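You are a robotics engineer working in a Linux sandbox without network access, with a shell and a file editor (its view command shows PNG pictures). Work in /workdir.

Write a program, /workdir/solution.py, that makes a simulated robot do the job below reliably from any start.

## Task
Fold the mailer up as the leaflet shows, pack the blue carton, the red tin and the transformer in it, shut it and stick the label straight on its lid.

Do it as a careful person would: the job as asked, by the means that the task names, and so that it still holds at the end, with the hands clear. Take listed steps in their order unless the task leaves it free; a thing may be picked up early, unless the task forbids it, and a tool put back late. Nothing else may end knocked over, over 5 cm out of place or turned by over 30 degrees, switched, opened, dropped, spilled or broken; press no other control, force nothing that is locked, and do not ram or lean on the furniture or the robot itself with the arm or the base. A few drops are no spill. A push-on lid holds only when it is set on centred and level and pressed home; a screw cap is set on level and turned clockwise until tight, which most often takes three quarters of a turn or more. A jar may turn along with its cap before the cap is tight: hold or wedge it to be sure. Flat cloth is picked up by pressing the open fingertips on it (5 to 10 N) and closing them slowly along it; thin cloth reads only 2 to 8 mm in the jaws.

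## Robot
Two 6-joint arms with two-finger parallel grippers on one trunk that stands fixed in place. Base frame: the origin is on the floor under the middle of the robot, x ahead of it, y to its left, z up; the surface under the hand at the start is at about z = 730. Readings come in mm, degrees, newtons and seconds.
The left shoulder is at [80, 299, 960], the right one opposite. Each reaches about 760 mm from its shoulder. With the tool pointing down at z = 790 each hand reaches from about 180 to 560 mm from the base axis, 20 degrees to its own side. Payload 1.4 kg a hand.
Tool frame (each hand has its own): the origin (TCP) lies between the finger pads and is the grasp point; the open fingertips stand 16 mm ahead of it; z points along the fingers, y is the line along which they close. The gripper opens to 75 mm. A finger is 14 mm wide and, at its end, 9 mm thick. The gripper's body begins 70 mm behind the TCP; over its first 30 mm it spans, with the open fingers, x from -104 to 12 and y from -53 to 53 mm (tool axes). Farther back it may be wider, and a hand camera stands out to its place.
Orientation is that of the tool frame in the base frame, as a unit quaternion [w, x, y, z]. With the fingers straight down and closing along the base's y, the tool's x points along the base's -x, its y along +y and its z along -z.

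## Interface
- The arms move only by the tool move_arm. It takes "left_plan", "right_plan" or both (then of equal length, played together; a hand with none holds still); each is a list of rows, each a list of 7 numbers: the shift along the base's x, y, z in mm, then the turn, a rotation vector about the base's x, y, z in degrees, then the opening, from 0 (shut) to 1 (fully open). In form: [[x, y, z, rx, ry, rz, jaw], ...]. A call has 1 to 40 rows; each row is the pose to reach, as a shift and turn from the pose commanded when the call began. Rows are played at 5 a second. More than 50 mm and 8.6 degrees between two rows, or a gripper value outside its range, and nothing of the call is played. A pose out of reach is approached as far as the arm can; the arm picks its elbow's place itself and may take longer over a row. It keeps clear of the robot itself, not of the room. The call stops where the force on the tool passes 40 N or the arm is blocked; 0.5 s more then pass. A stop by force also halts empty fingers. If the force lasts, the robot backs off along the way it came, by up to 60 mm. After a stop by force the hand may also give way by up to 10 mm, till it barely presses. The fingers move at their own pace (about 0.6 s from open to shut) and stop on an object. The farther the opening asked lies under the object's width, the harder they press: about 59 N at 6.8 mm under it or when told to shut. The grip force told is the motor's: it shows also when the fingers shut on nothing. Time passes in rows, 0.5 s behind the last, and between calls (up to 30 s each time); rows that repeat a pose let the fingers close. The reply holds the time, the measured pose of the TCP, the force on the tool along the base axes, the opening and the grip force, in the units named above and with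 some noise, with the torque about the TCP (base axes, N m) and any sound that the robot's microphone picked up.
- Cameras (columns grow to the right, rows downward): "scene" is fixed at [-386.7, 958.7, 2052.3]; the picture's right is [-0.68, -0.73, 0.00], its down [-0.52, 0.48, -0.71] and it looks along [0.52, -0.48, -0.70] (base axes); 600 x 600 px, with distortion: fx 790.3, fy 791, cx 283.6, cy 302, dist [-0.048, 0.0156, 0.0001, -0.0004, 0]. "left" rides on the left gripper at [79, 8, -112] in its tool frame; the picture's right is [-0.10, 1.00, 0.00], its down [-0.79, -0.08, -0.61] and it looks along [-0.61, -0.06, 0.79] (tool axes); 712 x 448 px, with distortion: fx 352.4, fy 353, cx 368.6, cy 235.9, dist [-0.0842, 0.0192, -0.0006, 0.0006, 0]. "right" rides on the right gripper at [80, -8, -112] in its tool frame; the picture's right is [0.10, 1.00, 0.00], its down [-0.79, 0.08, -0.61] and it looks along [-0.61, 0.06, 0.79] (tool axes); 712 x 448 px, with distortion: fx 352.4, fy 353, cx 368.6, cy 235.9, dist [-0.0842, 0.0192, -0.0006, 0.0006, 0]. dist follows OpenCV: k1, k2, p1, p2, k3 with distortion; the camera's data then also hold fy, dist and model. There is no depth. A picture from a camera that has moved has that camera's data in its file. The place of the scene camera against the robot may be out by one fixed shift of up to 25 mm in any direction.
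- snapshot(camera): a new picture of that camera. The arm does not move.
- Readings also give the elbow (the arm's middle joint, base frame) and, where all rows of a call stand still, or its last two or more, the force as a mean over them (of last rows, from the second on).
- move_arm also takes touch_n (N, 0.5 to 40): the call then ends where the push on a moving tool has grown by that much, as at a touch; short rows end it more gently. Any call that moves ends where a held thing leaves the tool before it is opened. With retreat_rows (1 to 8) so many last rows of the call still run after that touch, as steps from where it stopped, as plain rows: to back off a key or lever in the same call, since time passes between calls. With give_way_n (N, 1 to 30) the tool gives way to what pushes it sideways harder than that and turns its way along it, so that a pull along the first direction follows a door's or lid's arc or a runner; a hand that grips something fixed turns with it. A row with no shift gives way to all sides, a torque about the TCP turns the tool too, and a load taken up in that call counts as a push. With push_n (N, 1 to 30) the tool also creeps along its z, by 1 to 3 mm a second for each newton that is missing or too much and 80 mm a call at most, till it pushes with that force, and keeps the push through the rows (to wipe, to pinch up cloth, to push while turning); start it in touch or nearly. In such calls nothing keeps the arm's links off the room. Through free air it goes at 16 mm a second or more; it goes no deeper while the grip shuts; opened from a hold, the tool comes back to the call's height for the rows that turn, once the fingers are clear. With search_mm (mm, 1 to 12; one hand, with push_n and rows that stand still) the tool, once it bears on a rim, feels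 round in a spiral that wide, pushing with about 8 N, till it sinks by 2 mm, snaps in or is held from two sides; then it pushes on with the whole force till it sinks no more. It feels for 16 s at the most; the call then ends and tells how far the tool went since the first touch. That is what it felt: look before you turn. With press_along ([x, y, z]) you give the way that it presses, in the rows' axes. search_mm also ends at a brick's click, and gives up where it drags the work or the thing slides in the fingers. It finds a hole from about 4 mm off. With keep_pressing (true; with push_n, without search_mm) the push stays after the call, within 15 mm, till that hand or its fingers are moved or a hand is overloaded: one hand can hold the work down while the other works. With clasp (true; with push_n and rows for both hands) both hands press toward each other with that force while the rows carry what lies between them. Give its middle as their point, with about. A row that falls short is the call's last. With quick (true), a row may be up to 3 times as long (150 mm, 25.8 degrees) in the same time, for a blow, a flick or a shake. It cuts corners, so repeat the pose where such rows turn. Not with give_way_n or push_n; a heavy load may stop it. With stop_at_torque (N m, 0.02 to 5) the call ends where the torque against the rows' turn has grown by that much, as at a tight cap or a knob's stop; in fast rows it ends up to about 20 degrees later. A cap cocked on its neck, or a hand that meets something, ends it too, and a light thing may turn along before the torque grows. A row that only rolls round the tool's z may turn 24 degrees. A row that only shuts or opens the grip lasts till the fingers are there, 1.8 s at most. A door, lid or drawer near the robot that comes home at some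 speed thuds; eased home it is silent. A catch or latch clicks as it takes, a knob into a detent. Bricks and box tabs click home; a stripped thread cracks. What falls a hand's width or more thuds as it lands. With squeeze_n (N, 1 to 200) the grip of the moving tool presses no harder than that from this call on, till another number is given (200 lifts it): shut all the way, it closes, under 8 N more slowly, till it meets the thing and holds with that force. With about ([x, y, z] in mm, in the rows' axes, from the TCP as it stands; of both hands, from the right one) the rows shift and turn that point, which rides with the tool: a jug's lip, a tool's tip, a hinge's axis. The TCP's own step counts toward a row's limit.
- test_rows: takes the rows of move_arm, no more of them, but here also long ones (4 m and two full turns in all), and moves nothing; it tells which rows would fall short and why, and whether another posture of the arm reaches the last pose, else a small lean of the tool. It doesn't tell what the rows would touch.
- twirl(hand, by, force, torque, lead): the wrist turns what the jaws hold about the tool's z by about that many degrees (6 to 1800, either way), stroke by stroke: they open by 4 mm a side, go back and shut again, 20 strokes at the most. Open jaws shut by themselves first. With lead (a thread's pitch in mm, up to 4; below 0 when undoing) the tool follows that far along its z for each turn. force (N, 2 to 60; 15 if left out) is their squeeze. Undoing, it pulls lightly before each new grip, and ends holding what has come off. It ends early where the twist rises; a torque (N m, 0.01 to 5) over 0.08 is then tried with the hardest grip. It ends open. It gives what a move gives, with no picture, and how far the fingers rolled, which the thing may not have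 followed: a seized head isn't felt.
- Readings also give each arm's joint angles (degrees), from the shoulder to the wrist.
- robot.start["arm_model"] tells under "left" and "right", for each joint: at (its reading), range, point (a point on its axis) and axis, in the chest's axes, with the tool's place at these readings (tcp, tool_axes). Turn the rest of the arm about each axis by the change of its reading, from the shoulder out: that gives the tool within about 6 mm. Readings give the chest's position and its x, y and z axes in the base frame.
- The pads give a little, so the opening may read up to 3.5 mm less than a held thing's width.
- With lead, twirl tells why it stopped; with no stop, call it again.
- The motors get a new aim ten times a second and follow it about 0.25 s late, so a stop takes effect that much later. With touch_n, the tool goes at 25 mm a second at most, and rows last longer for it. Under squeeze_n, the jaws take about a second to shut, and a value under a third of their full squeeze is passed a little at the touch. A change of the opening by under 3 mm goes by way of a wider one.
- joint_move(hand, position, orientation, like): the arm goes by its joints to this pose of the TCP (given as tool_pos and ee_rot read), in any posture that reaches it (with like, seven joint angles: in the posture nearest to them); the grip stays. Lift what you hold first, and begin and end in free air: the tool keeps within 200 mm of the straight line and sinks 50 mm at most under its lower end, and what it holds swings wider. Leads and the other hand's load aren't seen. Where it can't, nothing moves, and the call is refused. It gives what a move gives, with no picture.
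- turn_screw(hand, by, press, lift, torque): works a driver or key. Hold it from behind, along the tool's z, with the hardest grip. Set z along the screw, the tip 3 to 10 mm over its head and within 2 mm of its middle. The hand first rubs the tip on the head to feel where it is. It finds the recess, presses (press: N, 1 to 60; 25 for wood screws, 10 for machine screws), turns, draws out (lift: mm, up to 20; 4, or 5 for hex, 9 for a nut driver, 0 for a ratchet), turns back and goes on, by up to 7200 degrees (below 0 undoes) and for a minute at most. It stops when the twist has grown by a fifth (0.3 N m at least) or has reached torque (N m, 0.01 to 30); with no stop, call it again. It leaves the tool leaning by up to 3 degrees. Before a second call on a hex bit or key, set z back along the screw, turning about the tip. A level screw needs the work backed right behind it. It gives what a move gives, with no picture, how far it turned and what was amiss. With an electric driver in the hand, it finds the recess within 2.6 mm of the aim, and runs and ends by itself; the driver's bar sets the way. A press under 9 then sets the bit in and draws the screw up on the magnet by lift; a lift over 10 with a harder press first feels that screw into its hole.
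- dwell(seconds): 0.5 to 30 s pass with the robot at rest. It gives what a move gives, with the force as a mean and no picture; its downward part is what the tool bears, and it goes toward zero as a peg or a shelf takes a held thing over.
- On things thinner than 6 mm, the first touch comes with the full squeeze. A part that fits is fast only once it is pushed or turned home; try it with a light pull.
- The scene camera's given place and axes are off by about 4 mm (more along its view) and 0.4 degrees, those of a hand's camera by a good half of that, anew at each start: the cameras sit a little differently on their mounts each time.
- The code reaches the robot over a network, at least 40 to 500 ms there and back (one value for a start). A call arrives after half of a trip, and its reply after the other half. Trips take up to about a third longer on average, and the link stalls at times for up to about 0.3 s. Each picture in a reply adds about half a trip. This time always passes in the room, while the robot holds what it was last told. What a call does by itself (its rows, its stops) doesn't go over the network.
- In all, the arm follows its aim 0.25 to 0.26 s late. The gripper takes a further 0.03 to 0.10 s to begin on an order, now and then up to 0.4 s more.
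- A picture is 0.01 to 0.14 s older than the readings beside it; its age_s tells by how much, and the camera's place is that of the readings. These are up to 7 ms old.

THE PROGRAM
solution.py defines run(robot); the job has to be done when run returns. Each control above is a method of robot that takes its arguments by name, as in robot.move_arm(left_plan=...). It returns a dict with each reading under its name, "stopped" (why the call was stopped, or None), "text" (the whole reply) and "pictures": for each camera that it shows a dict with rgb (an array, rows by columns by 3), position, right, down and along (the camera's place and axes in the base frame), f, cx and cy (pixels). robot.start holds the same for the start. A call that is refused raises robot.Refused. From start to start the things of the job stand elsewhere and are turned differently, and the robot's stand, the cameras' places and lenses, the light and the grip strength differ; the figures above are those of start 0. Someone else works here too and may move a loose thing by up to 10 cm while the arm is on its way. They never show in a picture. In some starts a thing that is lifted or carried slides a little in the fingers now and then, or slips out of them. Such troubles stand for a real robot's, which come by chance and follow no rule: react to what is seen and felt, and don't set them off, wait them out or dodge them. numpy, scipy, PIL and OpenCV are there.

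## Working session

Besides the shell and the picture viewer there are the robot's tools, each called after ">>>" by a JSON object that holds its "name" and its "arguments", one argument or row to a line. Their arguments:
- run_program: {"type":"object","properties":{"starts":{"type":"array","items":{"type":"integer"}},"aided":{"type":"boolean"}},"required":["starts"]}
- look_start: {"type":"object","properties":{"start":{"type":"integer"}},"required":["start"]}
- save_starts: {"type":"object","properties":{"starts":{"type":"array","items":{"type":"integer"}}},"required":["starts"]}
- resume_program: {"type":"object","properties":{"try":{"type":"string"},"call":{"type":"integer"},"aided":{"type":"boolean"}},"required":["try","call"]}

Start 0 reads:
clock: 0.0
left_tool_pos: [275.8, 282.5, 957.6]
left_ee_rot: [-0.003, 0.002, 1.0, 0.003]
left_wrist_force: [0.9, 0.1, 0.9]
left_moment: [0.01, -0.01, -0.03]
left_width: 74.9
left_grasp_force: 0.0
left_joint angles: [4.1, -2.0, 0.0, 111.7, 70.6, 90.3, 3.8]
left_elbow: [68.7, 298.5, 1224.3]
right_tool_pos: [272.9, 7.6, 958.2]
right_ee_rot: [-0.001, -0.002, 1.0, 0.003]
right_wrist_force: [-0.9, -0.7, 0.2]
right_moment: [0.02, 0.02, -0.01]
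right_width: 74.8
right_grasp_force: 0.0
right_joint angles: [50.1, 29.0, 0.0, 73.1, 77.7, 89.7, 49.8]
right_elbow: [153.3, -188.9, 1192.8]
chest position: [0.0, 0.1, 960.0]
chest axes: [[1.0, -0.0004, 0.0], [0.0004, 1.0, 0.0], [0.0, 0.0, 1.0]]
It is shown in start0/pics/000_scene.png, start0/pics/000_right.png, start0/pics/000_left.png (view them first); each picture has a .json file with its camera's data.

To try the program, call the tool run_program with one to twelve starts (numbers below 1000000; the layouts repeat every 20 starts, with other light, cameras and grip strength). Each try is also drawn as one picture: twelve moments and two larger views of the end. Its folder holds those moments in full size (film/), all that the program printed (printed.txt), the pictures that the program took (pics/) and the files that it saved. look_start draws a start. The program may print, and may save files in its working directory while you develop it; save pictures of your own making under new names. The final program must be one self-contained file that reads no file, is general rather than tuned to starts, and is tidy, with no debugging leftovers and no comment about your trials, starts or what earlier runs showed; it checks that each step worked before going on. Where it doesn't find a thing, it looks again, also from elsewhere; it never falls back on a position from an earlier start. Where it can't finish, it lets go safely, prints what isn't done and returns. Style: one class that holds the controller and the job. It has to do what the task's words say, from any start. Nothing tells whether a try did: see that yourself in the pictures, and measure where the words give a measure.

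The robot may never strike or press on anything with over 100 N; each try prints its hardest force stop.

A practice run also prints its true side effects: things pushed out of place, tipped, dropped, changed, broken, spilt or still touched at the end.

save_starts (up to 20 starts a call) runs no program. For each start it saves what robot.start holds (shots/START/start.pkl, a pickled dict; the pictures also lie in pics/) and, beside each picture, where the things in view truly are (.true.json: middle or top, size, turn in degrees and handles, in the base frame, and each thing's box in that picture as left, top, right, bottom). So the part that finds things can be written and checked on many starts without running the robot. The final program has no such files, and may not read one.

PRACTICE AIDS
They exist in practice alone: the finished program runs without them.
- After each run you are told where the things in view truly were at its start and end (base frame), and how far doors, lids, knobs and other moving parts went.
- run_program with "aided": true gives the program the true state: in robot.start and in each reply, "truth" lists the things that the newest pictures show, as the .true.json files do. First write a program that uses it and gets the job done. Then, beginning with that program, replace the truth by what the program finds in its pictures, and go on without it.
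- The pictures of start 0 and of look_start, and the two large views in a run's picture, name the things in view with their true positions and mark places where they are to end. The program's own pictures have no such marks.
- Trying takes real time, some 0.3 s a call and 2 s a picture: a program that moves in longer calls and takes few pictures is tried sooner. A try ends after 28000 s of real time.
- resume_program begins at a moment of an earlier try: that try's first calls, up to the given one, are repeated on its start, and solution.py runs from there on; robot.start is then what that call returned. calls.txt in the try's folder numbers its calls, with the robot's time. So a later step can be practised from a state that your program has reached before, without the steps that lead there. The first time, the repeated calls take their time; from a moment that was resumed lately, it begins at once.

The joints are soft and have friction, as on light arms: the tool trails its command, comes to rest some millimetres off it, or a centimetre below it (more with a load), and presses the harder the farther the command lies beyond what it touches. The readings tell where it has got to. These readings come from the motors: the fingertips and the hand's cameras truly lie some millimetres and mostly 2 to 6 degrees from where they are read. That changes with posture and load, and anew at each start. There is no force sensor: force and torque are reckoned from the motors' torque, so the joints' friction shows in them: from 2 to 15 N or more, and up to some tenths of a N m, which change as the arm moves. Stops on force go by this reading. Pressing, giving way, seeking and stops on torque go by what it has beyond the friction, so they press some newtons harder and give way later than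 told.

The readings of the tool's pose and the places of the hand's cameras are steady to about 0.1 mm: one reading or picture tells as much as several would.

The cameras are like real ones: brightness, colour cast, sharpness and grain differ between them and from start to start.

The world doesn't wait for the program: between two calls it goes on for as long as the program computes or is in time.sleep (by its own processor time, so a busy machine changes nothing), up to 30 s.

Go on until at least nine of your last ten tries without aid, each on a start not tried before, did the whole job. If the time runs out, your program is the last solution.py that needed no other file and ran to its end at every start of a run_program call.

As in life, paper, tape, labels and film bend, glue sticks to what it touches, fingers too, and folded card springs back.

```bash
cd /workdir; ls -laR . | head -60; cat start0/pics/*.json; nproc; free -g; python3 --version
```

```text
.:
total 16
drwxr-xr-x  4 agent agent 4096 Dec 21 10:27 .
drwxr-xr-x 22 root  root  4096 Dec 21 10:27 ..
drwxr-xr-x  2 agent agent 4096 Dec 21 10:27 pics
drwxr-xr-x  3 agent agent 4096 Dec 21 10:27 start0

./pics:
total 8
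drwxr-xr-x 2 agent agent 4096 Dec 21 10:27 .
drwxr-xr-x 4 agent agent 4096 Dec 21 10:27 ..

./start0:
total 12
drwxr-xr-x 3 agent agent 4096 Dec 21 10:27 .
drwxr-xr-x 4 agent agent 4096 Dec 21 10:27 ..
drwxr-xr-x 2 agent agent 4096 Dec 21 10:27 pics

./start0/pics:
total 1300
drwxr-xr-x 2 agent agent   4096 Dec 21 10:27 .
drwxr-xr-x 3 agent agent   4096 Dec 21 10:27 ..
-rw-r--r-- 1 agent agent    276 Jan  1  1970 000_left.json
-rw-r--r-- 1 agent agent 404373 Jan  1  1970 000_left.png
-rw-r--r-- 1 agent agent    274 Jan  1  1970 000_right.json
-rw-r--r-- 1 agent agent 383040 Jan  1  1970 000_right.png
-rw-r--r-- 1 agent agent    273 Jan  1  1970 000_scene.json
-rw-r--r-- 1 agent agent 519411 Jan  1  1970 000_scene.png
{"position": [197.3, 290.2, 1068.9], "right": [0.1046, 0.9945, 0.0044], "down": [0.7896, -0.0857, 0.6077], "along": [0.6047, -0.0601, -0.7942], "f": 352.4, "cx": 368.6, "cy": 235.9, "fy": 353.0, "dist": [-0.0842, 0.0192, -0.0006, 0.0006, 0], "model": "radial", "age_s": 0.046}{"position": [193.2, -2.0, 1070.2], "right": [-0.1006, 0.9949, 0.0066], "down": [0.7871, 0.0756, 0.6123], "along": [0.6087, 0.0667, -0.7906], "f": 352.4, "cx": 368.6, "cy": 235.9, "fy": 353.0, "dist": [-0.0842, 0.0192, -0.0006, 0.0006, 0], "model": "radial", "age_s": 0.047}{"position": [-386.7, 958.7, 2052.3], "right": [-0.678, -0.735, 0.0], "down": [-0.5155, 0.4755, -0.7129], "along": [0.524, -0.4833, -0.7013], "f": 790.3, "cx": 283.6, "cy": 302.0, "fy": 791.0, "dist": [-0.048, 0.0156, 0.0001, -0.0004, 0], "model": "radial", "age_s": 0.037}2
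               total        used        free      shared  buff/cache   available
Mem:               3           0           3           0           0           3
Swap:              0           0           0
Python 3.13.15
```

View /workdir/start0/pics/000_scene.png

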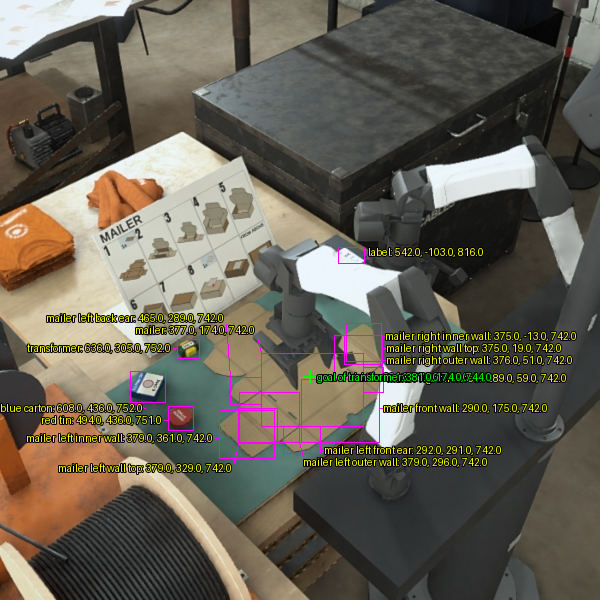

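View /workdir/start0/pics/000_right.png

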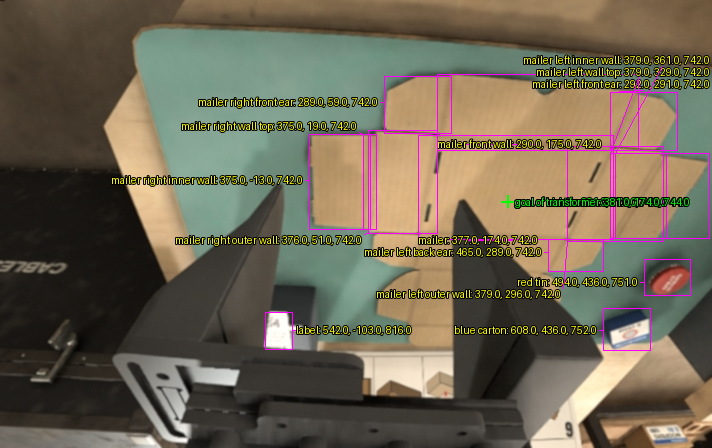

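View /workdir/start0/pics/000_left.png

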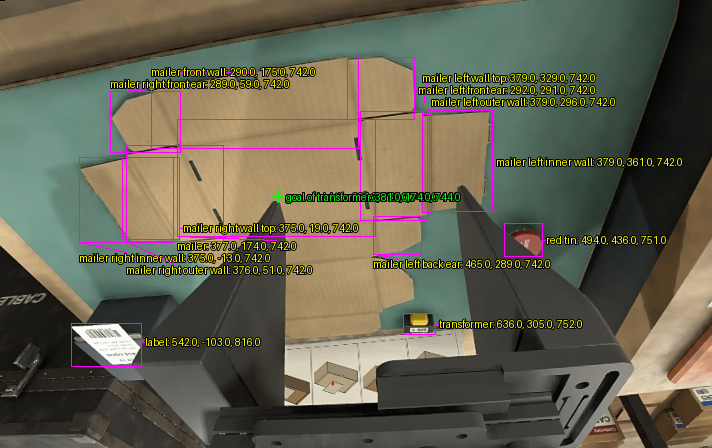

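>>> {"name": "save_starts", "arguments": {
  "starts": [0,1,2,3,4,5,6,7,8,9,10,11,12,13,14,15,16,17,18,19]
}}

```text
shots/0: start.pkl, pics/000_scene.true.json, pics/000_right.true.json, pics/000_left.true.json
shots/1: start.pkl, pics/000_scene.true.json, pics/000_right.true.json, pics/000_left.true.json
shots/2: start.pkl, pics/000_scene.true.json, pics/000_right.true.json, pics/000_left.true.json
shots/3: start.pkl, pics/000_scene.true.json, pics/000_right.true.json, pics/000_left.true.json
shots/4: start.pkl, pics/000_scene.true.json, pics/000_right.true.json, pics/000_left.true.json
shots/5: start.pkl, pics/000_scene.true.json, pics/000_right.true.json, pics/000_left.true.json
shots/6: start.pkl, pics/000_scene.true.json, pics/000_right.true.json, pics/000_left.true.json
shots/7: start.pkl, pics/000_scene.true.json, pics/000_right.true.json, pics/000_left.true.json
shots/8: start.pkl, pics/000_scene.true.json, pics/000_right.true.json, pics/000_left.true.json
shots/9: start.pkl, pics/000_scene.true.json, pics/000_right.true.json, pics/000_left.true.json
shots/10: start.pkl, pics/000_scene.true.json, pics/000_right.true.json, pics/000_left.true.json
shots/11: start.pkl, pics/000_scene.true.json, pics/000_right.true.json, pics/000_left.true.json
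shots/12: start.pkl, pics/000_scene.true.json, pics/000_right.true.json, pics/000_left.true.json
shots/13: start.pkl, pics/000_scene.true.json, pics/000_right.true.json, pics/000_left.true.json
shots/14: start.pkl, pics/000_scene.true.json, pics/000_right.true.json, pics/000_left.true.json
shots/15: start.pkl, pics/000_scene.true.json, pics/000_right.true.json, pics/000_left.true.json
shots/16: start.pkl, pics/000_scene.true.json, pics/000_right.true.json, pics/000_left.true.json
shots/17: start.pkl, pics/000_scene.true.json, pics/000_right.true.json, pics/000_left.true.json
shots/18: start.pkl, pics/000_scene.true.json, pics/000_right.true.json, pics/000_left.true.json
shots/19: start.pkl, pics/000_scene.true.json, pics/000_right.true.json, pics/000_left.true.json
```

>>> {"name": "look_start", "arguments": {
  "start": 1
}}

```text
clock: 0.0
left_tool_pos: [322.4, 453.2, 957.8]
left_ee_rot: [0.002, -0.002, 1.0, 0.004]
left_wrist_force: [0.2, 0.4, 0.0]
left_moment: [-0.02, 0.01, -0.03]
left_width: 74.9
left_grasp_force: 0.0
left_joint angles: [-26.5, 15.2, 0.0, 92.3, 72.1, 90.3, -26.3]
left_elbow: [141.8, 338.4, 1214.4]
right_tool_pos: [272.0, 25.8, 958.2]
right_ee_rot: [-0.001, -0.002, 1.0, 0.004]
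right_wrist_force: [-0.6, -0.5, 0.1]
right_moment: [-0.01, 0.01, 0.01]
right_width: 75.3
right_grasp_force: 0.1
right_joint angles: [51.7, 32.4, 0.0, 67.8, 79.5, 89.6, 51.5]
right_elbow: [161.0, -173.2, 1183.2]
chest position: [0.1, -0.0, 959.7]
chest axes: [[1.0, -0.0004, 0.0], [0.0004, 1.0, 0.0], [0.0, 0.0, 1.0]]
pictures: runs/002_start1/pics/000_scene.png, runs/002_start1/pics/000_right.png, runs/002_start1/pics/000_left.png
```

```bash
cd /workdir; ls -R shots/0; for c in scene left right; do echo == $c; cat shots/0/pics/000_$c.true.json; echo; done; python3 -c "
import pickle
d=pickle.load(open('shots/0/start.pkl','rb'))
for k,v in d.items():
    if k=='pictures':
        for c,p in v.items(): print(c,{kk:(vv if kk!='rgb' else vv.shape) for kk,vv in p.items()})
    else: print(k,':',v)
"
```

```text
shots/0:
pics
start.pkl

shots/0/pics:
000_left.json
000_left.png
000_left.true.json
000_right.json
000_right.png
000_right.true.json
000_scene.json
000_scene.png
000_scene.true.json
== scene
{"time_s": 0.0, "things": [{"name": "mailer", "centre": [377.0, 174.0, 742.0], "size": [186.0, 118.0, 3.0], "yaw": -91.0, "tilt": 0, "foot_top_z": [741.0, 744.0], "box": [261, 353, 363, 426]}, {"name": "blue carton", "centre": [608.0, 436.0, 752.0], "size": [56.0, 56.0, 22.0], "yaw": -58.0, "tilt": 0, "foot_top_z": [741.0, 763.0], "box": [130, 371, 165, 402]}, {"name": "mailer inside", "top": [381.0, 174.0, 744.0], "size": [142.0, 91.0], "yaw": -91.0}, {"name": "red tin", "centre": [494.0, 436.0, 751.0], "size": [50.0, 50.0, 20.0], "yaw": -180.0, "tilt": 0, "foot_top_z": [741.0, 761.0], "box": [168, 406, 193, 430]}, {"name": "transformer", "centre": [636.0, 305.0, 752.0], "size": [44.0, 34.0, 22.0], "yaw": -98.0, "tilt": 0, "foot_top_z": [741.0, 763.0], "box": [177, 339, 199, 358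]}, {"name": "label", "centre": [542.0, -103.0, 816.0], "size": [70.0, 90.0, 0.0], "yaw": -91.0, "tilt": 0, "foot_top_z": [815.0, 817.0], "box": [338, 247, 364, 263]}, {"name": "mailer left front ear", "centre": [292.0, 291.0, 742.0], "handles": [[296.0, 312.0, 742.0]], "moves": "turns", "axis": [1.0, -0.01, 0.0], "pivot": [290.0, 265.0, 742.0], "now": -0.0, "shut_open": [90.0, 0.0], "box": [283, 426, 320, 453]}, {"name": "mailer right front ear", "centre": [289.0, 59.0, 742.0], "handles": [[293.0, 38.0, 742.0]], "moves": "turns", "axis": [-1.0, 0.01, 0.0], "pivot": [288.0, 85.0, 742.0], "now": -0.0, "shut_open": [90.0, 0.0], "box": [363, 367, 383, 392]}, {"name": "mailer right wall top", "centre": [375.0, 19.0, 742.0], "moves": "turns", "axis": [-1.0, 0.01, 0.0], "pivot": [376.0, 23.0, 742.0], "now": -0.0, "shut_open": [90.0, 0.0], "box": [344, 335, 382, 364]}, {"name": "mailer left outer wall", "centre": [379.0, 296.0, 742.0], "moves": "turns", "axis": [1.0, -0.01, 0.0], "pivot": [378.0, 267.0, 742.0], "now": 0.0, "shut_open": [90.0, 0.0], "box": [239, 392, 299, 442]}, {"name": "mailer right inner wall", "centre": [375.0, -13.0, 742.0], "handles": [[375.0, -33.0, 742.0]], "moves": "turns", "axis": [-1.0, 0.01, 0.0], "pivot": [375.0, 16.0, 742.0], "now": -0.0, "shut_open": [90.0, 0.0], "box": [346, 323, 381, 361]}, {"name": "mailer front wall", "centre": [290.0, 175.0, 742.0], "moves": "turns", "axis": [0.01, 1.0, 0.0], "pivot": [318.0, 175.0, 742.0], "now": 0.0, "shut_open": [90.0, 0.0], "box": [301, 379, 379, 442]}, {"name": "mailer right outer wall", "centre": [376.0, 51.0, 742.0], "moves": "turns", "axis": [-1.0, 0.01, 0.0], "pivot": [376.0, 81.0, 742.0], "now": 0.0, "shut_open": [90.0, 0.0], "box": [334, 335, 382, 378]}, {"name": "mailer left wall top", "centre": [379.0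, 329.0, 742.0], "moves": "turns", "axis": [1.0, -0.01, 0.0], "pivot": [379.0, 325.0, 742.0], "now": -0.0, "shut_open": [90.0, 0.0], "box": [238, 408, 277, 443]}, {"name": "mailer left inner wall", "centre": [379.0, 361.0, 742.0], "handles": [[380.0, 381.0, 742.0]], "moves": "turns", "axis": [1.0, -0.01, 0.0], "pivot": [379.0, 332.0, 742.0], "now": -0.0, "shut_open": [90.0, 0.0], "box": [219, 410, 274, 458]}, {"name": "mailer left back ear", "centre": [465.0, 289.0, 742.0], "handles": [[462.0, 310.0, 742.0]], "moves": "turns", "axis": [1.0, -0.01, 0.0], "pivot": [467.0, 263.0, 742.0], "now": 0.0, "shut_open": [90.0, 0.0], "box": [230, 377, 261, 404]}]}
== left
{"time_s": 0.0, "things": [{"name": "mailer", "centre": [377.0, 174.0, 742.0], "size": [186.0, 118.0, 3.0], "yaw": -91.0, "tilt": 0, "foot_top_z": [741.0, 744.0], "box": [177, 119, 375, 236]}, {"name": "blue carton", "centre": [608.0, 436.0, 752.0], "size": [56.0, 56.0, 22.0], "yaw": -58.0, "tilt": 0, "foot_top_z": [741.0, 763.0]}, {"name": "mailer inside", "top": [381.0, 174.0, 744.0], "size": [142.0, 91.0], "yaw": -91.0}, {"name": "red tin", "centre": [494.0, 436.0, 751.0], "size": [50.0, 50.0, 20.0], "yaw": -180.0, "tilt": 0, "foot_top_z": [741.0, 761.0], "box": [504, 223, 542, 256]}, {"name": "transformer", "centre": [636.0, 305.0, 752.0], "size": [44.0, 34.0, 22.0], "yaw": -98.0, "tilt": 0, "foot_top_z": [741.0, 763.0], "box": [403, 313, 435, 334]}, {"name": "label", "centre": [542.0, -103.0, 816.0], "size": [70.0, 90.0, 0.0], "yaw": -91.0, "tilt": 0, "foot_top_z": [815.0, 817.0], "box": [71, 323, 141, 366]}, {"name": "mailer left front ear", "centre": [292.0, 291.0, 742.0], "handles": [[296.0, 312.0, 742.0]], "moves": "turns", "axis": [1.0, -0.01, 0.0], "pivot": [290.0, 265.0, 742.0], "now": -0.0, "shut_open":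 [90.0, 0.0], "box": [347, 57, 414, 119]}, {"name": "mailer right front ear", "centre": [289.0, 59.0, 742.0], "handles": [[293.0, 38.0, 742.0]], "moves": "turns", "axis": [-1.0, 0.01, 0.0], "pivot": [288.0, 85.0, 742.0], "now": -0.0, "shut_open": [90.0, 0.0], "box": [110, 91, 180, 152]}, {"name": "mailer right wall top", "centre": [375.0, 19.0, 742.0], "moves": "turns", "axis": [-1.0, 0.01, 0.0], "pivot": [376.0, 23.0, 742.0], "now": -0.0, "shut_open": [90.0, 0.0], "box": [122, 157, 179, 239]}, {"name": "mailer left outer wall", "centre": [379.0, 296.0, 742.0], "moves": "turns", "axis": [1.0, -0.01, 0.0], "pivot": [378.0, 267.0, 742.0], "now": 0.0, "shut_open": [90.0, 0.0], "box": [360, 111, 427, 220]}, {"name": "mailer right inner wall", "centre": [375.0, -13.0, 742.0], "handles": [[375.0, -33.0, 742.0]], "moves": "turns", "axis": [-1.0, 0.01, 0.0], "pivot": [375.0, 16.0, 742.0], "now": -0.0, "shut_open": [90.0, 0.0], "box": [79, 157, 173, 242]}, {"name": "mailer front wall", "centre": [290.0, 175.0, 742.0], "moves": "turns", "axis": [0.01, 1.0, 0.0], "pivot": [318.0, 175.0, 742.0], "now": 0.0, "shut_open": [90.0, 0.0], "box": [151, 57, 358, 148]}, {"name": "mailer right outer wall", "centre": [376.0, 51.0, 742.0], "moves": "turns", "axis": [-1.0, 0.01, 0.0], "pivot": [376.0, 81.0, 742.0], "now": 0.0, "shut_open": [90.0, 0.0], "box": [126, 145, 223, 241]}, {"name": "mailer left wall top", "centre": [379.0, 329.0, 742.0], "moves": "turns", "axis": [1.0, -0.01, 0.0], "pivot": [379.0, 325.0, 742.0], "now": -0.0, "shut_open": [90.0, 0.0], "box": [422, 114, 431, 212]}, {"name": "mailer left inner wall", "centre": [379.0, 361.0, 742.0], "handles": [[380.0, 381.0, 742.0]], "moves": "turns", "axis": [1.0, -0.01, 0.0], "pivot": [379.0, 332.0, 742.0], "now": -0.0, "shut_open": [90.0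, 0.0], "box": [429, 110, 492, 211]}, {"name": "mailer left back ear", "centre": [465.0, 289.0, 742.0], "handles": [[462.0, 310.0, 742.0]], "moves": "turns", "axis": [1.0, -0.01, 0.0], "pivot": [467.0, 263.0, 742.0], "now": 0.0, "shut_open": [90.0, 0.0], "box": [373, 216, 421, 254]}]}
== right
{"time_s": 0.0, "things": [{"name": "mailer", "centre": [377.0, 174.0, 742.0], "size": [186.0, 118.0, 3.0], "yaw": -91.0, "tilt": 0, "foot_top_z": [741.0, 744.0], "box": [418, 135, 613, 239]}, {"name": "blue carton", "centre": [608.0, 436.0, 752.0], "size": [56.0, 56.0, 22.0], "yaw": -58.0, "tilt": 0, "foot_top_z": [741.0, 763.0], "box": [603, 308, 650, 350]}, {"name": "mailer inside", "top": [381.0, 174.0, 744.0], "size": [142.0, 91.0], "yaw": -91.0}, {"name": "red tin", "centre": [494.0, 436.0, 751.0], "size": [50.0, 50.0, 20.0], "yaw": -180.0, "tilt": 0, "foot_top_z": [741.0, 761.0], "box": [644, 259, 690, 295]}, {"name": "transformer", "centre": [636.0, 305.0, 752.0], "size": [44.0, 34.0, 22.0], "yaw": -98.0, "tilt": 0, "foot_top_z": [741.0, 763.0]}, {"name": "label", "centre": [542.0, -103.0, 816.0], "size": [70.0, 90.0, 0.0], "yaw": -91.0, "tilt": 0, "foot_top_z": [815.0, 817.0], "box": [265, 312, 292, 349]}, {"name": "mailer left front ear", "centre": [292.0, 291.0, 742.0], "handles": [[296.0, 312.0, 742.0]], "moves": "turns", "axis": [1.0, -0.01, 0.0], "pivot": [290.0, 265.0, 742.0], "now": -0.0, "shut_open": [90.0, 0.0], "box": [610, 92, 677, 150]}, {"name": "mailer right front ear", "centre": [289.0, 59.0, 742.0], "handles": [[293.0, 38.0, 742.0]], "moves": "turns", "axis": [-1.0, 0.01, 0.0], "pivot": [288.0, 85.0, 742.0], "now": -0.0, "shut_open": [90.0, 0.0], "box": [384, 76, 451, 133]}, {"name": "mailer right wall top", "centre": [375.0, 19.0, 742.0], "moves": "turns",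 "axis": [-1.0, 0.01, 0.0], "pivot": [376.0, 23.0, 742.0], "now": -0.0, "shut_open": [90.0, 0.0], "box": [363, 134, 376, 229]}, {"name": "mailer left outer wall", "centre": [379.0, 296.0, 742.0], "moves": "turns", "axis": [1.0, -0.01, 0.0], "pivot": [378.0, 267.0, 742.0], "now": 0.0, "shut_open": [90.0, 0.0], "box": [567, 146, 663, 241]}, {"name": "mailer right inner wall", "centre": [375.0, -13.0, 742.0], "handles": [[375.0, -33.0, 742.0]], "moves": "turns", "axis": [-1.0, 0.01, 0.0], "pivot": [375.0, 16.0, 742.0], "now": -0.0, "shut_open": [90.0, 0.0], "box": [309, 134, 370, 229]}, {"name": "mailer front wall", "centre": [290.0, 175.0, 742.0], "moves": "turns", "axis": [0.01, 1.0, 0.0], "pivot": [318.0, 175.0, 742.0], "now": 0.0, "shut_open": [90.0, 0.0], "box": [437, 74, 638, 150]}, {"name": "mailer right outer wall", "centre": [376.0, 51.0, 742.0], "moves": "turns", "axis": [-1.0, 0.01, 0.0], "pivot": [376.0, 81.0, 742.0], "now": 0.0, "shut_open": [90.0, 0.0], "box": [368, 130, 437, 233]}, {"name": "mailer left wall top", "centre": [379.0, 329.0, 742.0], "moves": "turns", "axis": [1.0, -0.01, 0.0], "pivot": [379.0, 325.0, 742.0], "now": -0.0, "shut_open": [90.0, 0.0], "box": [610, 153, 666, 238]}, {"name": "mailer left inner wall", "centre": [379.0, 361.0, 742.0], "handles": [[380.0, 381.0, 742.0]], "moves": "turns", "axis": [1.0, -0.01, 0.0], "pivot": [379.0, 332.0, 742.0], "now": -0.0, "shut_open": [90.0, 0.0], "box": [615, 153, 709, 238]}, {"name": "mailer left back ear", "centre": [465.0, 289.0, 742.0], "handles": [[462.0, 310.0, 742.0]], "moves": "turns", "axis": [1.0, -0.01, 0.0], "pivot": [467.0, 263.0, 742.0], "now": 0.0, "shut_open": [90.0, 0.0], "box": [548, 239, 603, 271]}]}
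stopped : None
text : clock: 0.0
left_tool_pos: [275.8, 282.5, 957.6]
left_ee_rot: [-0.003, 0.002, 1.0, 0.003]
left_wrist_force: [0.9, 0.1, 0.9]
left_moment: [0.01, -0.01, -0.03]
left_width: 74.9
left_grasp_force: 0.0
left_joint angles: [4.1, -2.0, 0.0, 111.7, 70.6, 90.3, 3.8]
left_elbow: [68.7, 298.5, 1224.3]
right_tool_pos: [272.9, 7.6, 958.2]
right_ee_rot: [-0.001, -0.002, 1.0, 0.003]
right_wrist_force: [-0.9, -0.7, 0.2]
right_moment: [0.02, 0.02, -0.01]
right_width: 74.8
right_grasp_force: 0.0
right_joint angles: [50.1, 29.0, 0.0, 73.1, 77.7, 89.7, 49.8]
right_elbow: [153.3, -188.9, 1192.8]
chest position: [0.0, 0.1, 960.0]
chest axes: [[1.0, -0.0004, 0.0], [0.0004, 1.0, 0.0], [0.0, 0.0, 1.0]]
clock : 0.0
left_tool_pos : [275.8, 282.5, 957.6]
left_ee_rot : [-0.003, 0.002, 1.0, 0.003]
left_wrist_force : [0.9, 0.1, 0.9]
left_moment : [0.01, -0.01, -0.03]
left_width : 74.9
left_grasp_force : 0.0
left_joint angles : [4.1, -2.0, 0.0, 111.7, 70.6, 90.3, 3.8]
left_elbow : [68.7, 298.5, 1224.3]
right_tool_pos : [272.9, 7.6, 958.2]
right_ee_rot : [-0.001, -0.002, 1.0, 0.003]
right_wrist_force : [-0.9, -0.7, 0.2]
right_moment : [0.02, 0.02, -0.01]
right_width : 74.8
right_grasp_force : 0.0
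right_joint angles : [50.1, 29.0, 0.0, 73.1, 77.7, 89.7, 49.8]
right_elbow : [153.3, -188.9, 1192.8]
chest position : [0.0, 0.1, 960.0]
chest axes : [[1.0, -0.0004, 0.0], [0.0004, 1.0, 0.0], [0.0, 0.0, 1.0]]
scene {'position': array([-386.7,  958.7, 2052.3]), 'right': array([-0.678, -0.735,  0.   ]), 'down': array([-0.5155,  0.4755, -0.7129]), 'along': array([ 0.524 , -0.4833, -0.7013]), 'f': 790.3, 'cx': 283.6, 'cy': 302.0, 'fy': 791.0, 'dist': array([-0.048 ,  0.0156,  0.0001, -0.0004,  0.    ]), 'model': 'radial', 'age_s': 0.037, 'rgb': (600, 600, 3)}
right {'position': array([ 193.2,   -2. , 1070.2]), 'right': array([-0.1006,  0.9949,  0.0066]), 'down': array([0.7871, 0.0756, 0.6123]), 'along': array([ 0.6087,  0.0667, -0.7906]), 'f': 352.4, 'cx': 368.6, 'cy': 235.9, 'fy': 353.0, 'dist': array([-0.0842,  0.0192, -0.0006,  0.0006,  0.    ]), 'model': 'radial', 'age_s': 0.047, 'rgb': (448, 712, 3)}
left {'position': array([ 197.3,  290.2, 1068.9]), 'right': array([0.1046, 0.9945, 0.0044]), 'down': array([ 0.7896, -0.0857,  0.6077]), 'along': array([ 0.6047, -0.0601, -0.7942]), 'f': 352.4, 'cx': 368.6, 'cy': 235.9, 'fy': 353.0, 'dist': array([-0.0842,  0.0192, -0.0006,  0.0006,  0.    ]), 'model': 'radial', 'age_s': 0.046, 'rgb': (448, 712, 3)}
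arm_model : {'left': {'at': [4.08, -1.97, 0.0, 111.71, 70.62, 90.25, 3.77], 'range': [[-148.0, 173.0], [-88.0, 118.0], [0.0, 0.0], [2.0, 175.0], [-88.0, 88.0], [2.0, 178.0], [-118.0, 118.0]], 'point': [[60.0, 300.0, -40.9], [79.9, 298.6, 0.0], [79.9, 298.6, 0.0], [70.9, 299.2, 263.8], [321.1, 281.4, 237.6], [360.0, 278.6, 163.3], [320.4, 281.6, 128.3]], 'axis': [[0.0, 0.0, -1.0], [0.0711, 0.9975, 0.0], [0.0, 0.0, 0.0], [0.0711, 0.9975, 0.0], [0.0711, 0.9975, 0.0], [0.9975, -0.0711, -0.0063], [0.006, -0.0048, 1.0]], 'slides': [False, False, False, False, False, False, False], 'tcp': [275.6, 282.5, -2.5], 'tool_axes': [[-1.0, 0.0054, 0.006], [0.0055, 1.0, 0.0048], [-0.006, 0.0048, -1.0]]}, 'right': {'at': [50.05, 28.95, 0.0, 73.1, 77.72, 89.69, 49.78], 'range': [[-148.0, 173.0], [-88.0, 118.0], [0.0, 0.0], [2.0, 175.0], [-88.0, 88.0], [2.0, 178.0], [-118.0, 118.0]], 'point': [[60.0, -300.0, -40.9], [72.8, -284.7, 0.0], [72.8, -284.7, 0.0], [154.9, -186.7, 231.0], [316.8, 6.6, 238.5], [342.3, 37.1, 164.7], [316.9, 7.1, 129.2]], 'axis': [[0.0, 0.0, 1.0], [-0.7666, 0.6421, 0.0], [0.0, 0.0, 0.0], [-0.7666, 0.6421, 0.0], [-0.7666, 0.6421, 0.0], [-0.6421, -0.7666, -0.004], [-0.0016, 0.0065, -1.0]], 'slides': [False, False, False, False, False, False, False], 'tcp': [272.7, 7.7, -1.7], 'tool_axes': [[-1.0, -0.0047, 0.0016], [-0.0047, 1.0, 0.0065], [-0.0016, 0.0065, -1.0]]}}
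```

View /workdir/runs/002_start1/pics/000_scene.png

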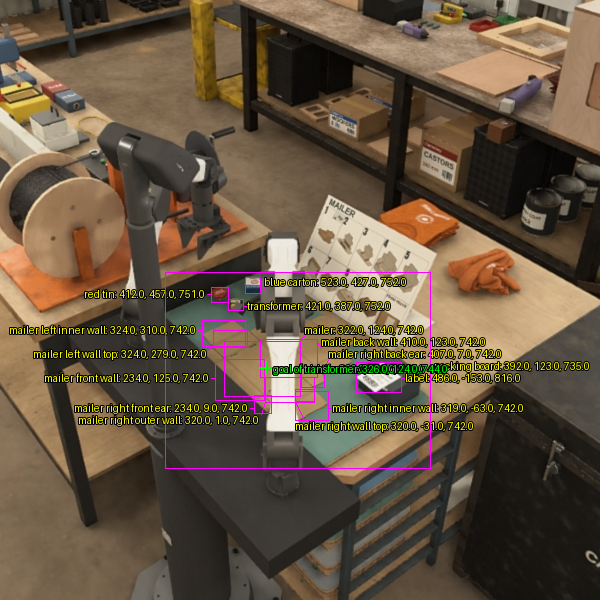

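```bash
cd /workdir; cat > /tmp/a.py <<'E'
import json,pickle,numpy as np,cv2
allt={}
for s in range(20):
    T={}
    for c in ['scene','left','right']:
        for t in json.load(open(f'shots/{s}/pics/000_{c}.true.json'))['things']:
            T[t['name']]=t
    d=pickle.load(open(f'shots/{s}/start.pkl','rb'))
    print(s,'L',d['left_tool_pos'],'R',d['right_tool_pos'],'chest',d['chest position'],'cam',d['pictures']['scene']['position'],d['pictures']['scene']['rgb'].shape,d['pictures']['left']['rgb'].shape,d['pictures']['left']['f'])
    for n,t in T.items():
        if n.startswith('mailer ') and n!='mailer inside':
            allt.setdefault(n,(s,t)); continue
        print('    ',n,t.get('centre',t.get('top')),t.get('size'),t.get('yaw'))
for n,v in allt.items(): print(n,v)
ims=[pickle.load(open(f'shots/{s}/start.pkl','rb'))['pictures']['scene']['rgb'] for s in range(20)]
for k in range(2):
    g=np.vstack([np.hstack([cv2.resize(ims[k*10+r*4+c] if r*4+c<10 else ims[0]*0,(450,450)) for c in range(4)]) for r in range(3)])
    cv2.imwrite(f'pics/all_scene{k}.png',g[...,::-1])
E
python3 /tmp/a.py
```

```text
0 L [275.8, 282.5, 957.6] R [272.9, 7.6, 958.2] chest [0.0, 0.1, 960.0] cam [-386.7  958.7 2052.3] (600, 600, 3) (448, 712, 3) 352.4
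     mailer [377.0, 174.0, 742.0] [186.0, 118.0, 3.0] -91.0
     blue carton [608.0, 436.0, 752.0] [56.0, 56.0, 22.0] -58.0
     mailer inside [381.0, 174.0, 744.0] [142.0, 91.0] -91.0
     red tin [494.0, 436.0, 751.0] [50.0, 50.0, 20.0] -180.0
     transformer [636.0, 305.0, 752.0] [44.0, 34.0, 22.0] -98.0
     label [542.0, -103.0, 816.0] [70.0, 90.0, 0.0] -91.0
1 L [322.4, 453.2, 957.8] R [272.0, 25.8, 958.2] chest [0.1, -0.0, 959.7] cam [ -618.4 -1168.   2204.7] (600, 600, 3) (448, 712, 3) 352.4
     mailer [322.0, 124.0, 742.0] [186.0, 118.0, 3.0] -91.0
     blue carton [523.0, 427.0, 752.0] [56.0, 56.0, 22.0] 141.0
     mailer inside [326.0, 124.0, 744.0] [142.0, 91.0] -91.0
     red tin [412.0, 457.0, 751.0] [50.0, 50.0, 20.0] -7.0
     transformer [421.0, 387.0, 752.0] [44.0, 34.0, 22.0] 139.0
     label [486.0, -153.0, 816.0] [70.0, 90.0, 0.0] -91.0
     packing board [392.0, 123.0, 735.0] [740.0, 430.0, 11.0] -91.0
2 L [296.4, 258.2, 1016.7] R [271.0, -33.5, 958.0] chest [-0.2, -0.1, 960.1] cam [-157.7 1066.1 2119.3] (600, 600, 3) (448, 712, 3) 352.4
     mailer [324.0, 65.0, 742.0] [186.0, 118.0, 3.0] -90.0
     blue carton [536.0, 388.0, 752.0] [56.0, 56.0, 22.0] 103.0
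     mailer inside [328.0, 65.0, 744.0] [142.0, 91.0] -90.0
     red tin [633.0, 372.0, 746.0] [50.0, 50.0, 20.0] 26.0
     transformer [583.0, 181.0, 752.0] [44.0, 34.0, 22.0] -119.0
     label [492.0, -210.0, 816.0] [70.0, 90.0, 0.0] -90.0
     packing board [394.0, 65.0, 735.0] [740.0, 430.0, 11.0] -90.0
3 L [296.9, 261.7, 1021.9] R [291.7, -410.0, 956.6] chest [0.3, -0.0, 960.2] cam [ 126.2 -528.6 1594. ] (600, 600, 3) (448, 712, 3) 352.4
     mailer [422.0, 54.0, 742.0] [186.0, 118.0, 3.0] -89.0
     blue carton [658.0, 344.0, 752.0] [56.0, 56.0, 22.0] -112.0
     mailer inside [426.0, 54.0, 744.0] [142.0, 91.0] -89.0
     red tin [689.0, 246.0, 751.0] [50.0, 50.0, 20.0] 155.0
     transformer [472.0, 356.0, 752.0] [44.0, 34.0, 22.0] 133.0
     label [595.0, -218.0, 816.0] [70.0, 90.0, 0.0] -89.0
     packing board [492.0, 56.0, 735.0] [740.0, 430.0, 11.0] -89.0
4 L [324.8, 399.2, 957.7] R [312.6, -353.7, 956.6] chest [-0.2, -0.2, 959.9] cam [  16.8 -436.4 1599.6] (600, 600, 3) (448, 712, 3) 352.4
     mailer [374.0, 165.0, 742.0] [186.0, 118.0, 3.0] -90.0
     blue carton [579.0, 379.0, 752.0] [56.0, 56.0, 22.0] 161.0
     mailer inside [378.0, 165.0, 744.0] [142.0, 91.0] -90.0
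     red tin [667.0, 456.0, 749.0] [50.0, 50.0, 20.0] 16.0
     transformer [441.0, 494.0, 752.0] [44.0, 34.0, 22.0] 135.0
     label [542.0, -110.0, 816.0] [70.0, 90.0, 0.0] -90.0
     packing board [444.0, 165.0, 735.0] [740.0, 430.0, 11.0] -90.0
5 L [304.4, 400.1, 993.9] R [272.7, 34.5, 957.6] chest [-0.2, -0.1, 959.9] cam [ -61.3 -403.6 1927. ] (600, 600, 3) (448, 712, 3) 352.4
     mailer [324.0, 165.0, 742.0] [186.0, 118.0, 3.0] -90.0
     blue carton [616.0, 507.0, 751.0] [56.0, 56.0, 22.0] 129.0
     mailer inside [328.0, 165.0, 744.0] [142.0, 91.0] -90.0
     red tin [530.0, 402.0, 751.0] [50.0, 50.0, 20.0] -77.0
     transformer [606.0, 383.0, 752.0] [44.0, 34.0, 22.0] -91.0
     label [492.0, -110.0, 816.0] [70.0, 90.0, 0.0] -90.0
     packing board [394.0, 165.0, 735.0] [740.0, 430.0, 11.0] -90.0
6 L [276.4, 282.6, 957.5] R [269.6, -48.5, 957.5] chest [0.0, 0.2, 959.8] cam [ -15.9  937.2 1657. ] (600, 600, 3) (448, 712, 3) 352.4
     mailer [316.0, 61.0, 742.0] [186.0, 118.0, 3.0] -90.0
     blue carton [512.0, 385.0, 752.0] [56.0, 56.0, 22.0] -6.0
     mailer inside [320.0, 61.0, 744.0] [142.0, 91.0] -90.0
     red tin [590.0, 329.0, 751.0] [50.0, 50.0, 20.0] -90.0
     transformer [587.0, 255.0, 752.0] [44.0, 34.0, 22.0] -58.0
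     label [486.0, -213.0, 816.0] [70.0, 90.0, 0.0] -90.0
7 L [343.8, 306.7, 993.1] R [273.1, 8.8, 958.1] chest [-0.2, -0.0, 960.0] cam [ 202.3   76.5 1774.9] (600, 600, 3) (448, 712, 3) 352.4
     mailer [325.0, 71.0, 742.0] [186.0, 118.0, 3.0] -90.0
     blue carton [372.0, 384.0, 752.0] [56.0, 56.0, 22.0] 138.0
     mailer inside [329.0, 71.0, 744.0] [142.0, 91.0] -90.0
     red tin [474.0, 295.0, 751.0] [50.0, 50.0, 20.0] -3.0
     transformer [623.0, 374.0, 748.0] [44.0, 34.0, 22.0] 20.0
     label [494.0, -203.0, 816.0] [70.0, 90.0, 0.0] -90.0
     packing board [395.0, 71.0, 735.0] [740.0, 430.0, 11.0] -90.0
8 L [316.8, 234.9, 1013.6] R [271.5, -39.9, 957.5] chest [-0.1, 0.1, 960.1] cam [ 251.9  724.7 1353.3] (600, 600, 3) (448, 712, 3) 352.4
     mailer [324.0, 65.0, 742.0] [186.0, 118.0, 3.0] -90.0
     blue carton [412.0, 354.0, 752.0] [56.0, 56.0, 22.0] 91.0
     mailer inside [328.0, 65.0, 744.0] [142.0, 91.0] -90.0
     red tin [593.0, 236.0, 751.0] [50.0, 50.0, 20.0] 111.0
     transformer [483.0, 258.0, 752.0] [44.0, 34.0, 22.0] -102.0
     label [492.0, -210.0, 816.0] [70.0, 90.0, 0.0] -90.0
     packing board [394.0, 65.0, 735.0] [740.0, 430.0, 11.0] -90.0
9 L [339.6, 353.2, 957.9] R [271.3, -42.0, 957.6] chest [0.2, 0.0, 960.0] cam [ 257.5 -637.2 1343. ] (600, 600, 3) (448, 712, 3) 352.4
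     mailer [324.0, 65.0, 742.0] [186.0, 118.0, 3.0] -90.0
     blue carton [545.0, 303.0, 752.0] [56.0, 56.0, 22.0] 91.0
     mailer inside [328.0, 65.0, 744.0] [142.0, 91.0] -90.0
     red tin [370.0, 329.0, 751.0] [50.0, 50.0, 20.0] -144.0
     transformer [545.0, 369.0, 752.0] [44.0, 34.0, 22.0] 177.0
     label [492.0, -210.0, 816.0] [70.0, 90.0, 0.0] -90.0
     packing board [394.0, 65.0, 735.0] [740.0, 430.0, 11.0] -90.0
10 L [316.9, 279.6, 1025.8] R [272.1, -25.6, 983.6] chest [0.1, 0.1, 960.0] cam [  80.4  748.8 1414.6] (600, 600, 3) (448, 712, 3) 352.4
     mailer [328.0, 58.0, 742.0] [186.0, 118.0, 3.0] -90.0
     blue carton [559.0, 402.0, 752.0] [56.0, 56.0, 22.0] 21.0
     mailer inside [332.0, 58.0, 744.0] [142.0, 91.0] -90.0
     red tin [416.0, 337.0, 751.0] [50.0, 50.0, 20.0] -86.0
     transformer [592.0, 175.0, 752.0] [44.0, 34.0, 22.0] 8.0
     label [496.0, -217.0, 816.0] [70.0, 90.0, 0.0] -90.0
     packing board [398.0, 58.0, 735.0] [740.0, 430.0, 11.0] -90.0
11 L [325.6, 225.6, 1016.7] R [272.7, -20.0, 958.2] chest [0.0, 0.2, 960.1] cam [-127.7 1231.3 1956.8] (600, 600, 3) (448, 712, 3) 352.4
     mailer [320.0, 52.0, 742.0] [186.0, 118.0, 3.0] -90.0
     blue carton [589.0, 184.0, 752.0] [56.0, 56.0, 22.0] 92.0
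     mailer inside [324.0, 52.0, 744.0] [142.0, 91.0] -90.0
     red tin [608.0, 373.0, 750.0] [50.0, 50.0, 20.0] 89.0
     transformer [467.0, 248.0, 752.0] [44.0, 34.0, 22.0] 26.0
     label [489.0, -223.0, 816.0] [70.0, 90.0, 0.0] -90.0
     packing board [390.0, 52.0, 735.0] [740.0, 430.0, 11.0] -90.0
12 L [238.0, 316.6, 957.3] R [273.1, 8.1, 958.2] chest [0.2, -0.1, 960.2] cam [ 162.7  799.  1508.9] (600, 600, 3) (448, 712, 3) 352.4
     mailer [324.0, 165.0, 742.0] [186.0, 118.0, 3.0] -90.0
     blue carton [549.0, 501.0, 752.0] [56.0, 56.0, 22.0] 135.0
     mailer inside [328.0, 165.0, 744.0] [142.0, 91.0] -90.0
     red tin [360.0, 450.0, 751.0] [50.0, 50.0, 20.0] -166.0
     transformer [539.0, 382.0, 752.0] [44.0, 34.0, 22.0] 8.0
     label [492.0, -110.0, 816.0] [70.0, 90.0, 0.0] -90.0
13 L [313.8, 285.0, 1032.6] R [273.3, 7.5, 958.0] chest [0.0, 0.0, 960.1] cam [ 198.4  710.7 1544.2] (600, 600, 3) (448, 712, 3) 352.4
     mailer [374.0, 115.0, 742.0] [186.0, 118.0, 3.0] -90.0
     blue carton [670.0, 416.0, 749.0] [56.0, 56.0, 22.0] -171.0
     mailer inside [378.0, 115.0, 744.0] [142.0, 91.0] -90.0
     red tin [514.0, 347.0, 751.0] [50.0, 50.0, 20.0] 151.0
     transformer [449.0, 460.0, 752.0] [44.0, 34.0, 22.0] 171.0
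     label [542.0, -160.0, 816.0] [70.0, 90.0, 0.0] -90.0
     packing board [444.0, 115.0, 735.0] [740.0, 430.0, 11.0] -90.0
14 L [304.3, 347.5, 1019.2] R [273.0, -27.4, 957.8] chest [-0.1, -0.0, 960.0] cam [ 195.   740.4 1425.4] (600, 600, 3) (448, 712, 3) 352.4
     mailer [381.0, 110.0, 742.0] [186.0, 118.0, 3.0] -90.0
     blue carton [530.0, 422.0, 752.0] [56.0, 56.0, 22.0] 21.0
     mailer inside [385.0, 110.0, 744.0] [142.0, 91.0] -90.0
     red tin [639.0, 326.0, 751.0] [50.0, 50.0, 20.0] 166.0
     transformer [437.0, 393.0, 752.0] [44.0, 34.0, 22.0] -165.0
     label [551.0, -165.0, 816.0] [70.0, 90.0, 0.0] -90.0
15 L [327.0, 296.9, 1029.6] R [273.3, -23.7, 957.7] chest [-0.1, 0.1, 960.0] cam [-358.1  771.  1607. ] (600, 600, 3) (448, 712, 3) 352.4
     mailer [328.0, 75.0, 742.0] [186.0, 118.0, 3.0] -92.0
     blue carton [359.0, 373.0, 752.0] [56.0, 56.0, 22.0] 130.0
     mailer inside [332.0, 75.0, 744.0] [142.0, 91.0] -92.0
     red tin [617.0, 345.0, 751.0] [50.0, 50.0, 20.0] 80.0
     transformer [453.0, 263.0, 752.0] [44.0, 34.0, 22.0] -63.0
     label [489.0, -205.0, 816.0] [70.0, 90.0, 0.0] -92.0
     packing board [398.0, 73.0, 735.0] [740.0, 430.0, 11.0] -92.0
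16 L [320.2, 230.8, 957.3] R [271.1, -42.8, 957.5] chest [0.0, 0.3, 960.0] cam [ 155.8  674.1 1529.4] (600, 600, 3) (448, 712, 3) 352.4
     mailer [329.0, 50.0, 742.0] [186.0, 118.0, 3.0] -90.0
     blue carton [479.0, 251.0, 752.0] [56.0, 56.0, 22.0] 97.0
     mailer inside [333.0, 50.0, 744.0] [142.0, 91.0] -90.0
     red tin [593.0, 385.0, 751.0] [50.0, 50.0, 20.0] -98.0
     transformer [447.0, 359.0, 752.0] [44.0, 34.0, 22.0] -27.0
     label [495.0, -226.0, 816.0] [70.0, 90.0, 0.0] -90.0
17 L [328.6, 358.6, 957.6] R [273.2, 12.3, 958.1] chest [0.1, -0.1, 960.0] cam [  50.7  848.1 1864.6] (600, 600, 3) (448, 712, 3) 352.4
     mailer [324.0, 165.0, 742.0] [186.0, 118.0, 3.0] -90.0
     blue carton [514.0, 473.0, 752.0] [56.0, 56.0, 22.0] 150.0
     mailer inside [328.0, 165.0, 744.0] [142.0, 91.0] -90.0
     red tin [600.0, 426.0, 751.0] [50.0, 50.0, 20.0] 117.0
     transformer [370.0, 425.0, 752.0] [44.0, 34.0, 22.0] 119.0
     label [492.0, -110.0, 816.0] [70.0, 90.0, 0.0] -90.0
18 L [220.9, 503.0, 1026.7] R [324.1, -81.5, 957.9] chest [0.1, -0.0, 960.1] cam [ 200.3  601.9 1610.7] (600, 600, 3) (448, 712, 3) 352.4
     mailer [425.0, 63.0, 742.0] [186.0, 118.0, 3.0] -89.0
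     blue carton [639.0, 411.0, 752.0] [56.0, 56.0, 22.0] 12.0
     mailer inside [429.0, 63.0, 744.0] [142.0, 91.0] -89.0
     red tin [619.0, 256.0, 751.0] [50.0, 50.0, 20.0] 62.0
     transformer [696.0, 200.0, 752.0] [44.0, 34.0, 22.0] -66.0
     label [600.0, -208.0, 816.0] [70.0, 90.0, 0.0] -89.0
     cable reeler supply drum [170.0, 680.0, 1030.0] None None
     packing board [495.0, 65.0, 735.0] [740.0, 430.0, 11.0] -89.0
19 L [304.9, 350.6, 957.4] R [271.9, 27.5, 958.3] chest [-0.0, -0.1, 960.0] cam [ 303.8  677.1 1566. ] (600, 600, 3) (448, 712, 3) 352.4
     mailer [372.0, 172.0, 742.0] [186.0, 118.0, 3.0] -90.0
     blue carton [612.0, 353.0, 752.0] [56.0, 56.0, 22.0] -47.0
     mailer inside [376.0, 172.0, 744.0] [142.0, 91.0] -90.0
     red tin [491.0, 373.0, 751.0] [50.0, 50.0, 20.0] 141.0
     transformer [393.0, 452.0, 752.0] [44.0, 34.0, 22.0] 134.0
     label [539.0, -104.0, 816.0] [70.0, 90.0, 0.0] -90.0
mailer left front ear (0, {'name': 'mailer left front ear', 'centre': [292.0, 291.0, 742.0], 'handles': [[296.0, 312.0, 742.0]], 'moves': 'turns', 'axis': [1.0, -0.01, 0.0], 'pivot': [290.0, 265.0, 742.0], 'now': -0.0, 'shut_open': [90.0, 0.0], 'box': [610, 92, 677, 150]})
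mailer right front ear (0, {'name': 'mailer right front ear', 'centre': [289.0, 59.0, 742.0], 'handles': [[293.0, 38.0, 742.0]], 'moves': 'turns', 'axis': [-1.0, 0.01, 0.0], 'pivot': [288.0, 85.0, 742.0], 'now': -0.0, 'shut_open': [90.0, 0.0], 'box': [384, 76, 451, 133]})
mailer right wall top (0, {'name': 'mailer right wall top', 'centre': [375.0, 19.0, 742.0], 'moves': 'turns', 'axis': [-1.0, 0.01, 0.0], 'pivot': [376.0, 23.0, 742.0], 'now': -0.0, 'shut_open': [90.0, 0.0], 'box': [363, 134, 376, 229]})
mailer left outer wall (0, {'name': 'mailer left outer wall', 'centre': [379.0, 296.0, 742.0], 'moves': 'turns', 'axis': [1.0, -0.01, 0.0], 'pivot': [378.0, 267.0, 742.0], 'now': 0.0, 'shut_open': [90.0, 0.0], 'box': [567, 146, 663, 241]})
mailer right inner wall (0, {'name': 'mailer right inner wall', 'centre': [375.0, -13.0, 742.0], 'handles': [[375.0, -33.0, 742.0]], 'moves': 'turns', 'axis': [-1.0, 0.01, 0.0], 'pivot': [375.0, 16.0, 742.0], 'now': -0.0, 'shut_open': [90.0, 0.0], 'box': [309, 134, 370, 229]})
mailer front wall (0, {'name': 'mailer front wall', 'centre': [290.0, 175.0, 742.0], 'moves': 'turns', 'axis': [0.01, 1.0, 0.0], 'pivot': [318.0, 175.0, 742.0], 'now': 0.0, 'shut_open': [90.0, 0.0], 'box': [437, 74, 638, 150]})
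mailer right outer wall (0, {'name': 'mailer right outer wall', 'centre': [376.0, 51.0, 742.0], 'moves': 'turns', 'axis': [-1.0, 0.01, 0.0], 'pivot': [376.0, 81.0, 742.0], 'now': 0.0, 'shut_open': [90.0, 0.0], 'box': [368, 130, 437, 233]})
mailer left wall top (0, {'name': 'mailer left wall top', 'centre': [379.0, 329.0, 742.0], 'moves': 'turns', 'axis': [1.0, -0.01, 0.0], 'pivot': [379.0, 325.0, 742.0], 'now': -0.0, 'shut_open': [90.0, 0.0], 'box': [610, 153, 666, 238]})
mailer left inner wall (0, {'name': 'mailer left inner wall', 'centre': [379.0, 361.0, 742.0], 'handles': [[380.0, 381.0, 742.0]], 'moves': 'turns', 'axis': [1.0, -0.01, 0.0], 'pivot': [379.0, 332.0, 742.0], 'now': -0.0, 'shut_open': [90.0, 0.0], 'box': [615, 153, 709, 238]})
mailer left back ear (0, {'name': 'mailer left back ear', 'centre': [465.0, 289.0, 742.0], 'handles': [[462.0, 310.0, 742.0]], 'moves': 'turns', 'axis': [1.0, -0.01, 0.0], 'pivot': [467.0, 263.0, 742.0], 'now': 0.0, 'shut_open': [90.0, 0.0], 'box': [548, 239, 603, 271]})
mailer right back ear (1, {'name': 'mailer right back ear', 'centre': [407.0, 7.0, 742.0], 'handles': [[403.0, -14.0, 742.0]], 'moves': 'turns', 'axis': [-1.0, 0.01, 0.0], 'pivot': [409.0, 33.0, 742.0], 'now': 0.0, 'shut_open': [90.0, 0.0], 'box': [312, 186, 364, 230]})
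mailer back wall (1, {'name': 'mailer back wall', 'centre': [410.0, 123.0, 742.0], 'moves': 'turns', 'axis': [-0.01, -1.0, 0.0], 'pivot': [381.0, 123.0, 742.0], 'now': -0.0, 'shut_open': [90.0, 0.0], 'box': [358, 188, 527, 243]})
mailer left lid wing (4, {'name': 'mailer left lid wing', 'centre': [550.0, 268.0, 742.0], 'handles': [[562.0, 288.0, 742.0]], 'moves': 'turns', 'axis': [1.0, 0.0, 0.0], 'pivot': [547.0, 247.0, 742.0], 'now': 0.0, 'shut_open': [90.0, 0.0]})
mailer lid (4, {'name': 'mailer lid', 'centre': [549.0, 165.0, 742.0], 'moves': 'turns', 'axis': [0.0, -1.0, 0.0], 'pivot': [491.0, 165.0, 742.0], 'now': -0.0, 'shut_open': [90.0, 0.0], 'box': [647, 271, 747, 339]})
```

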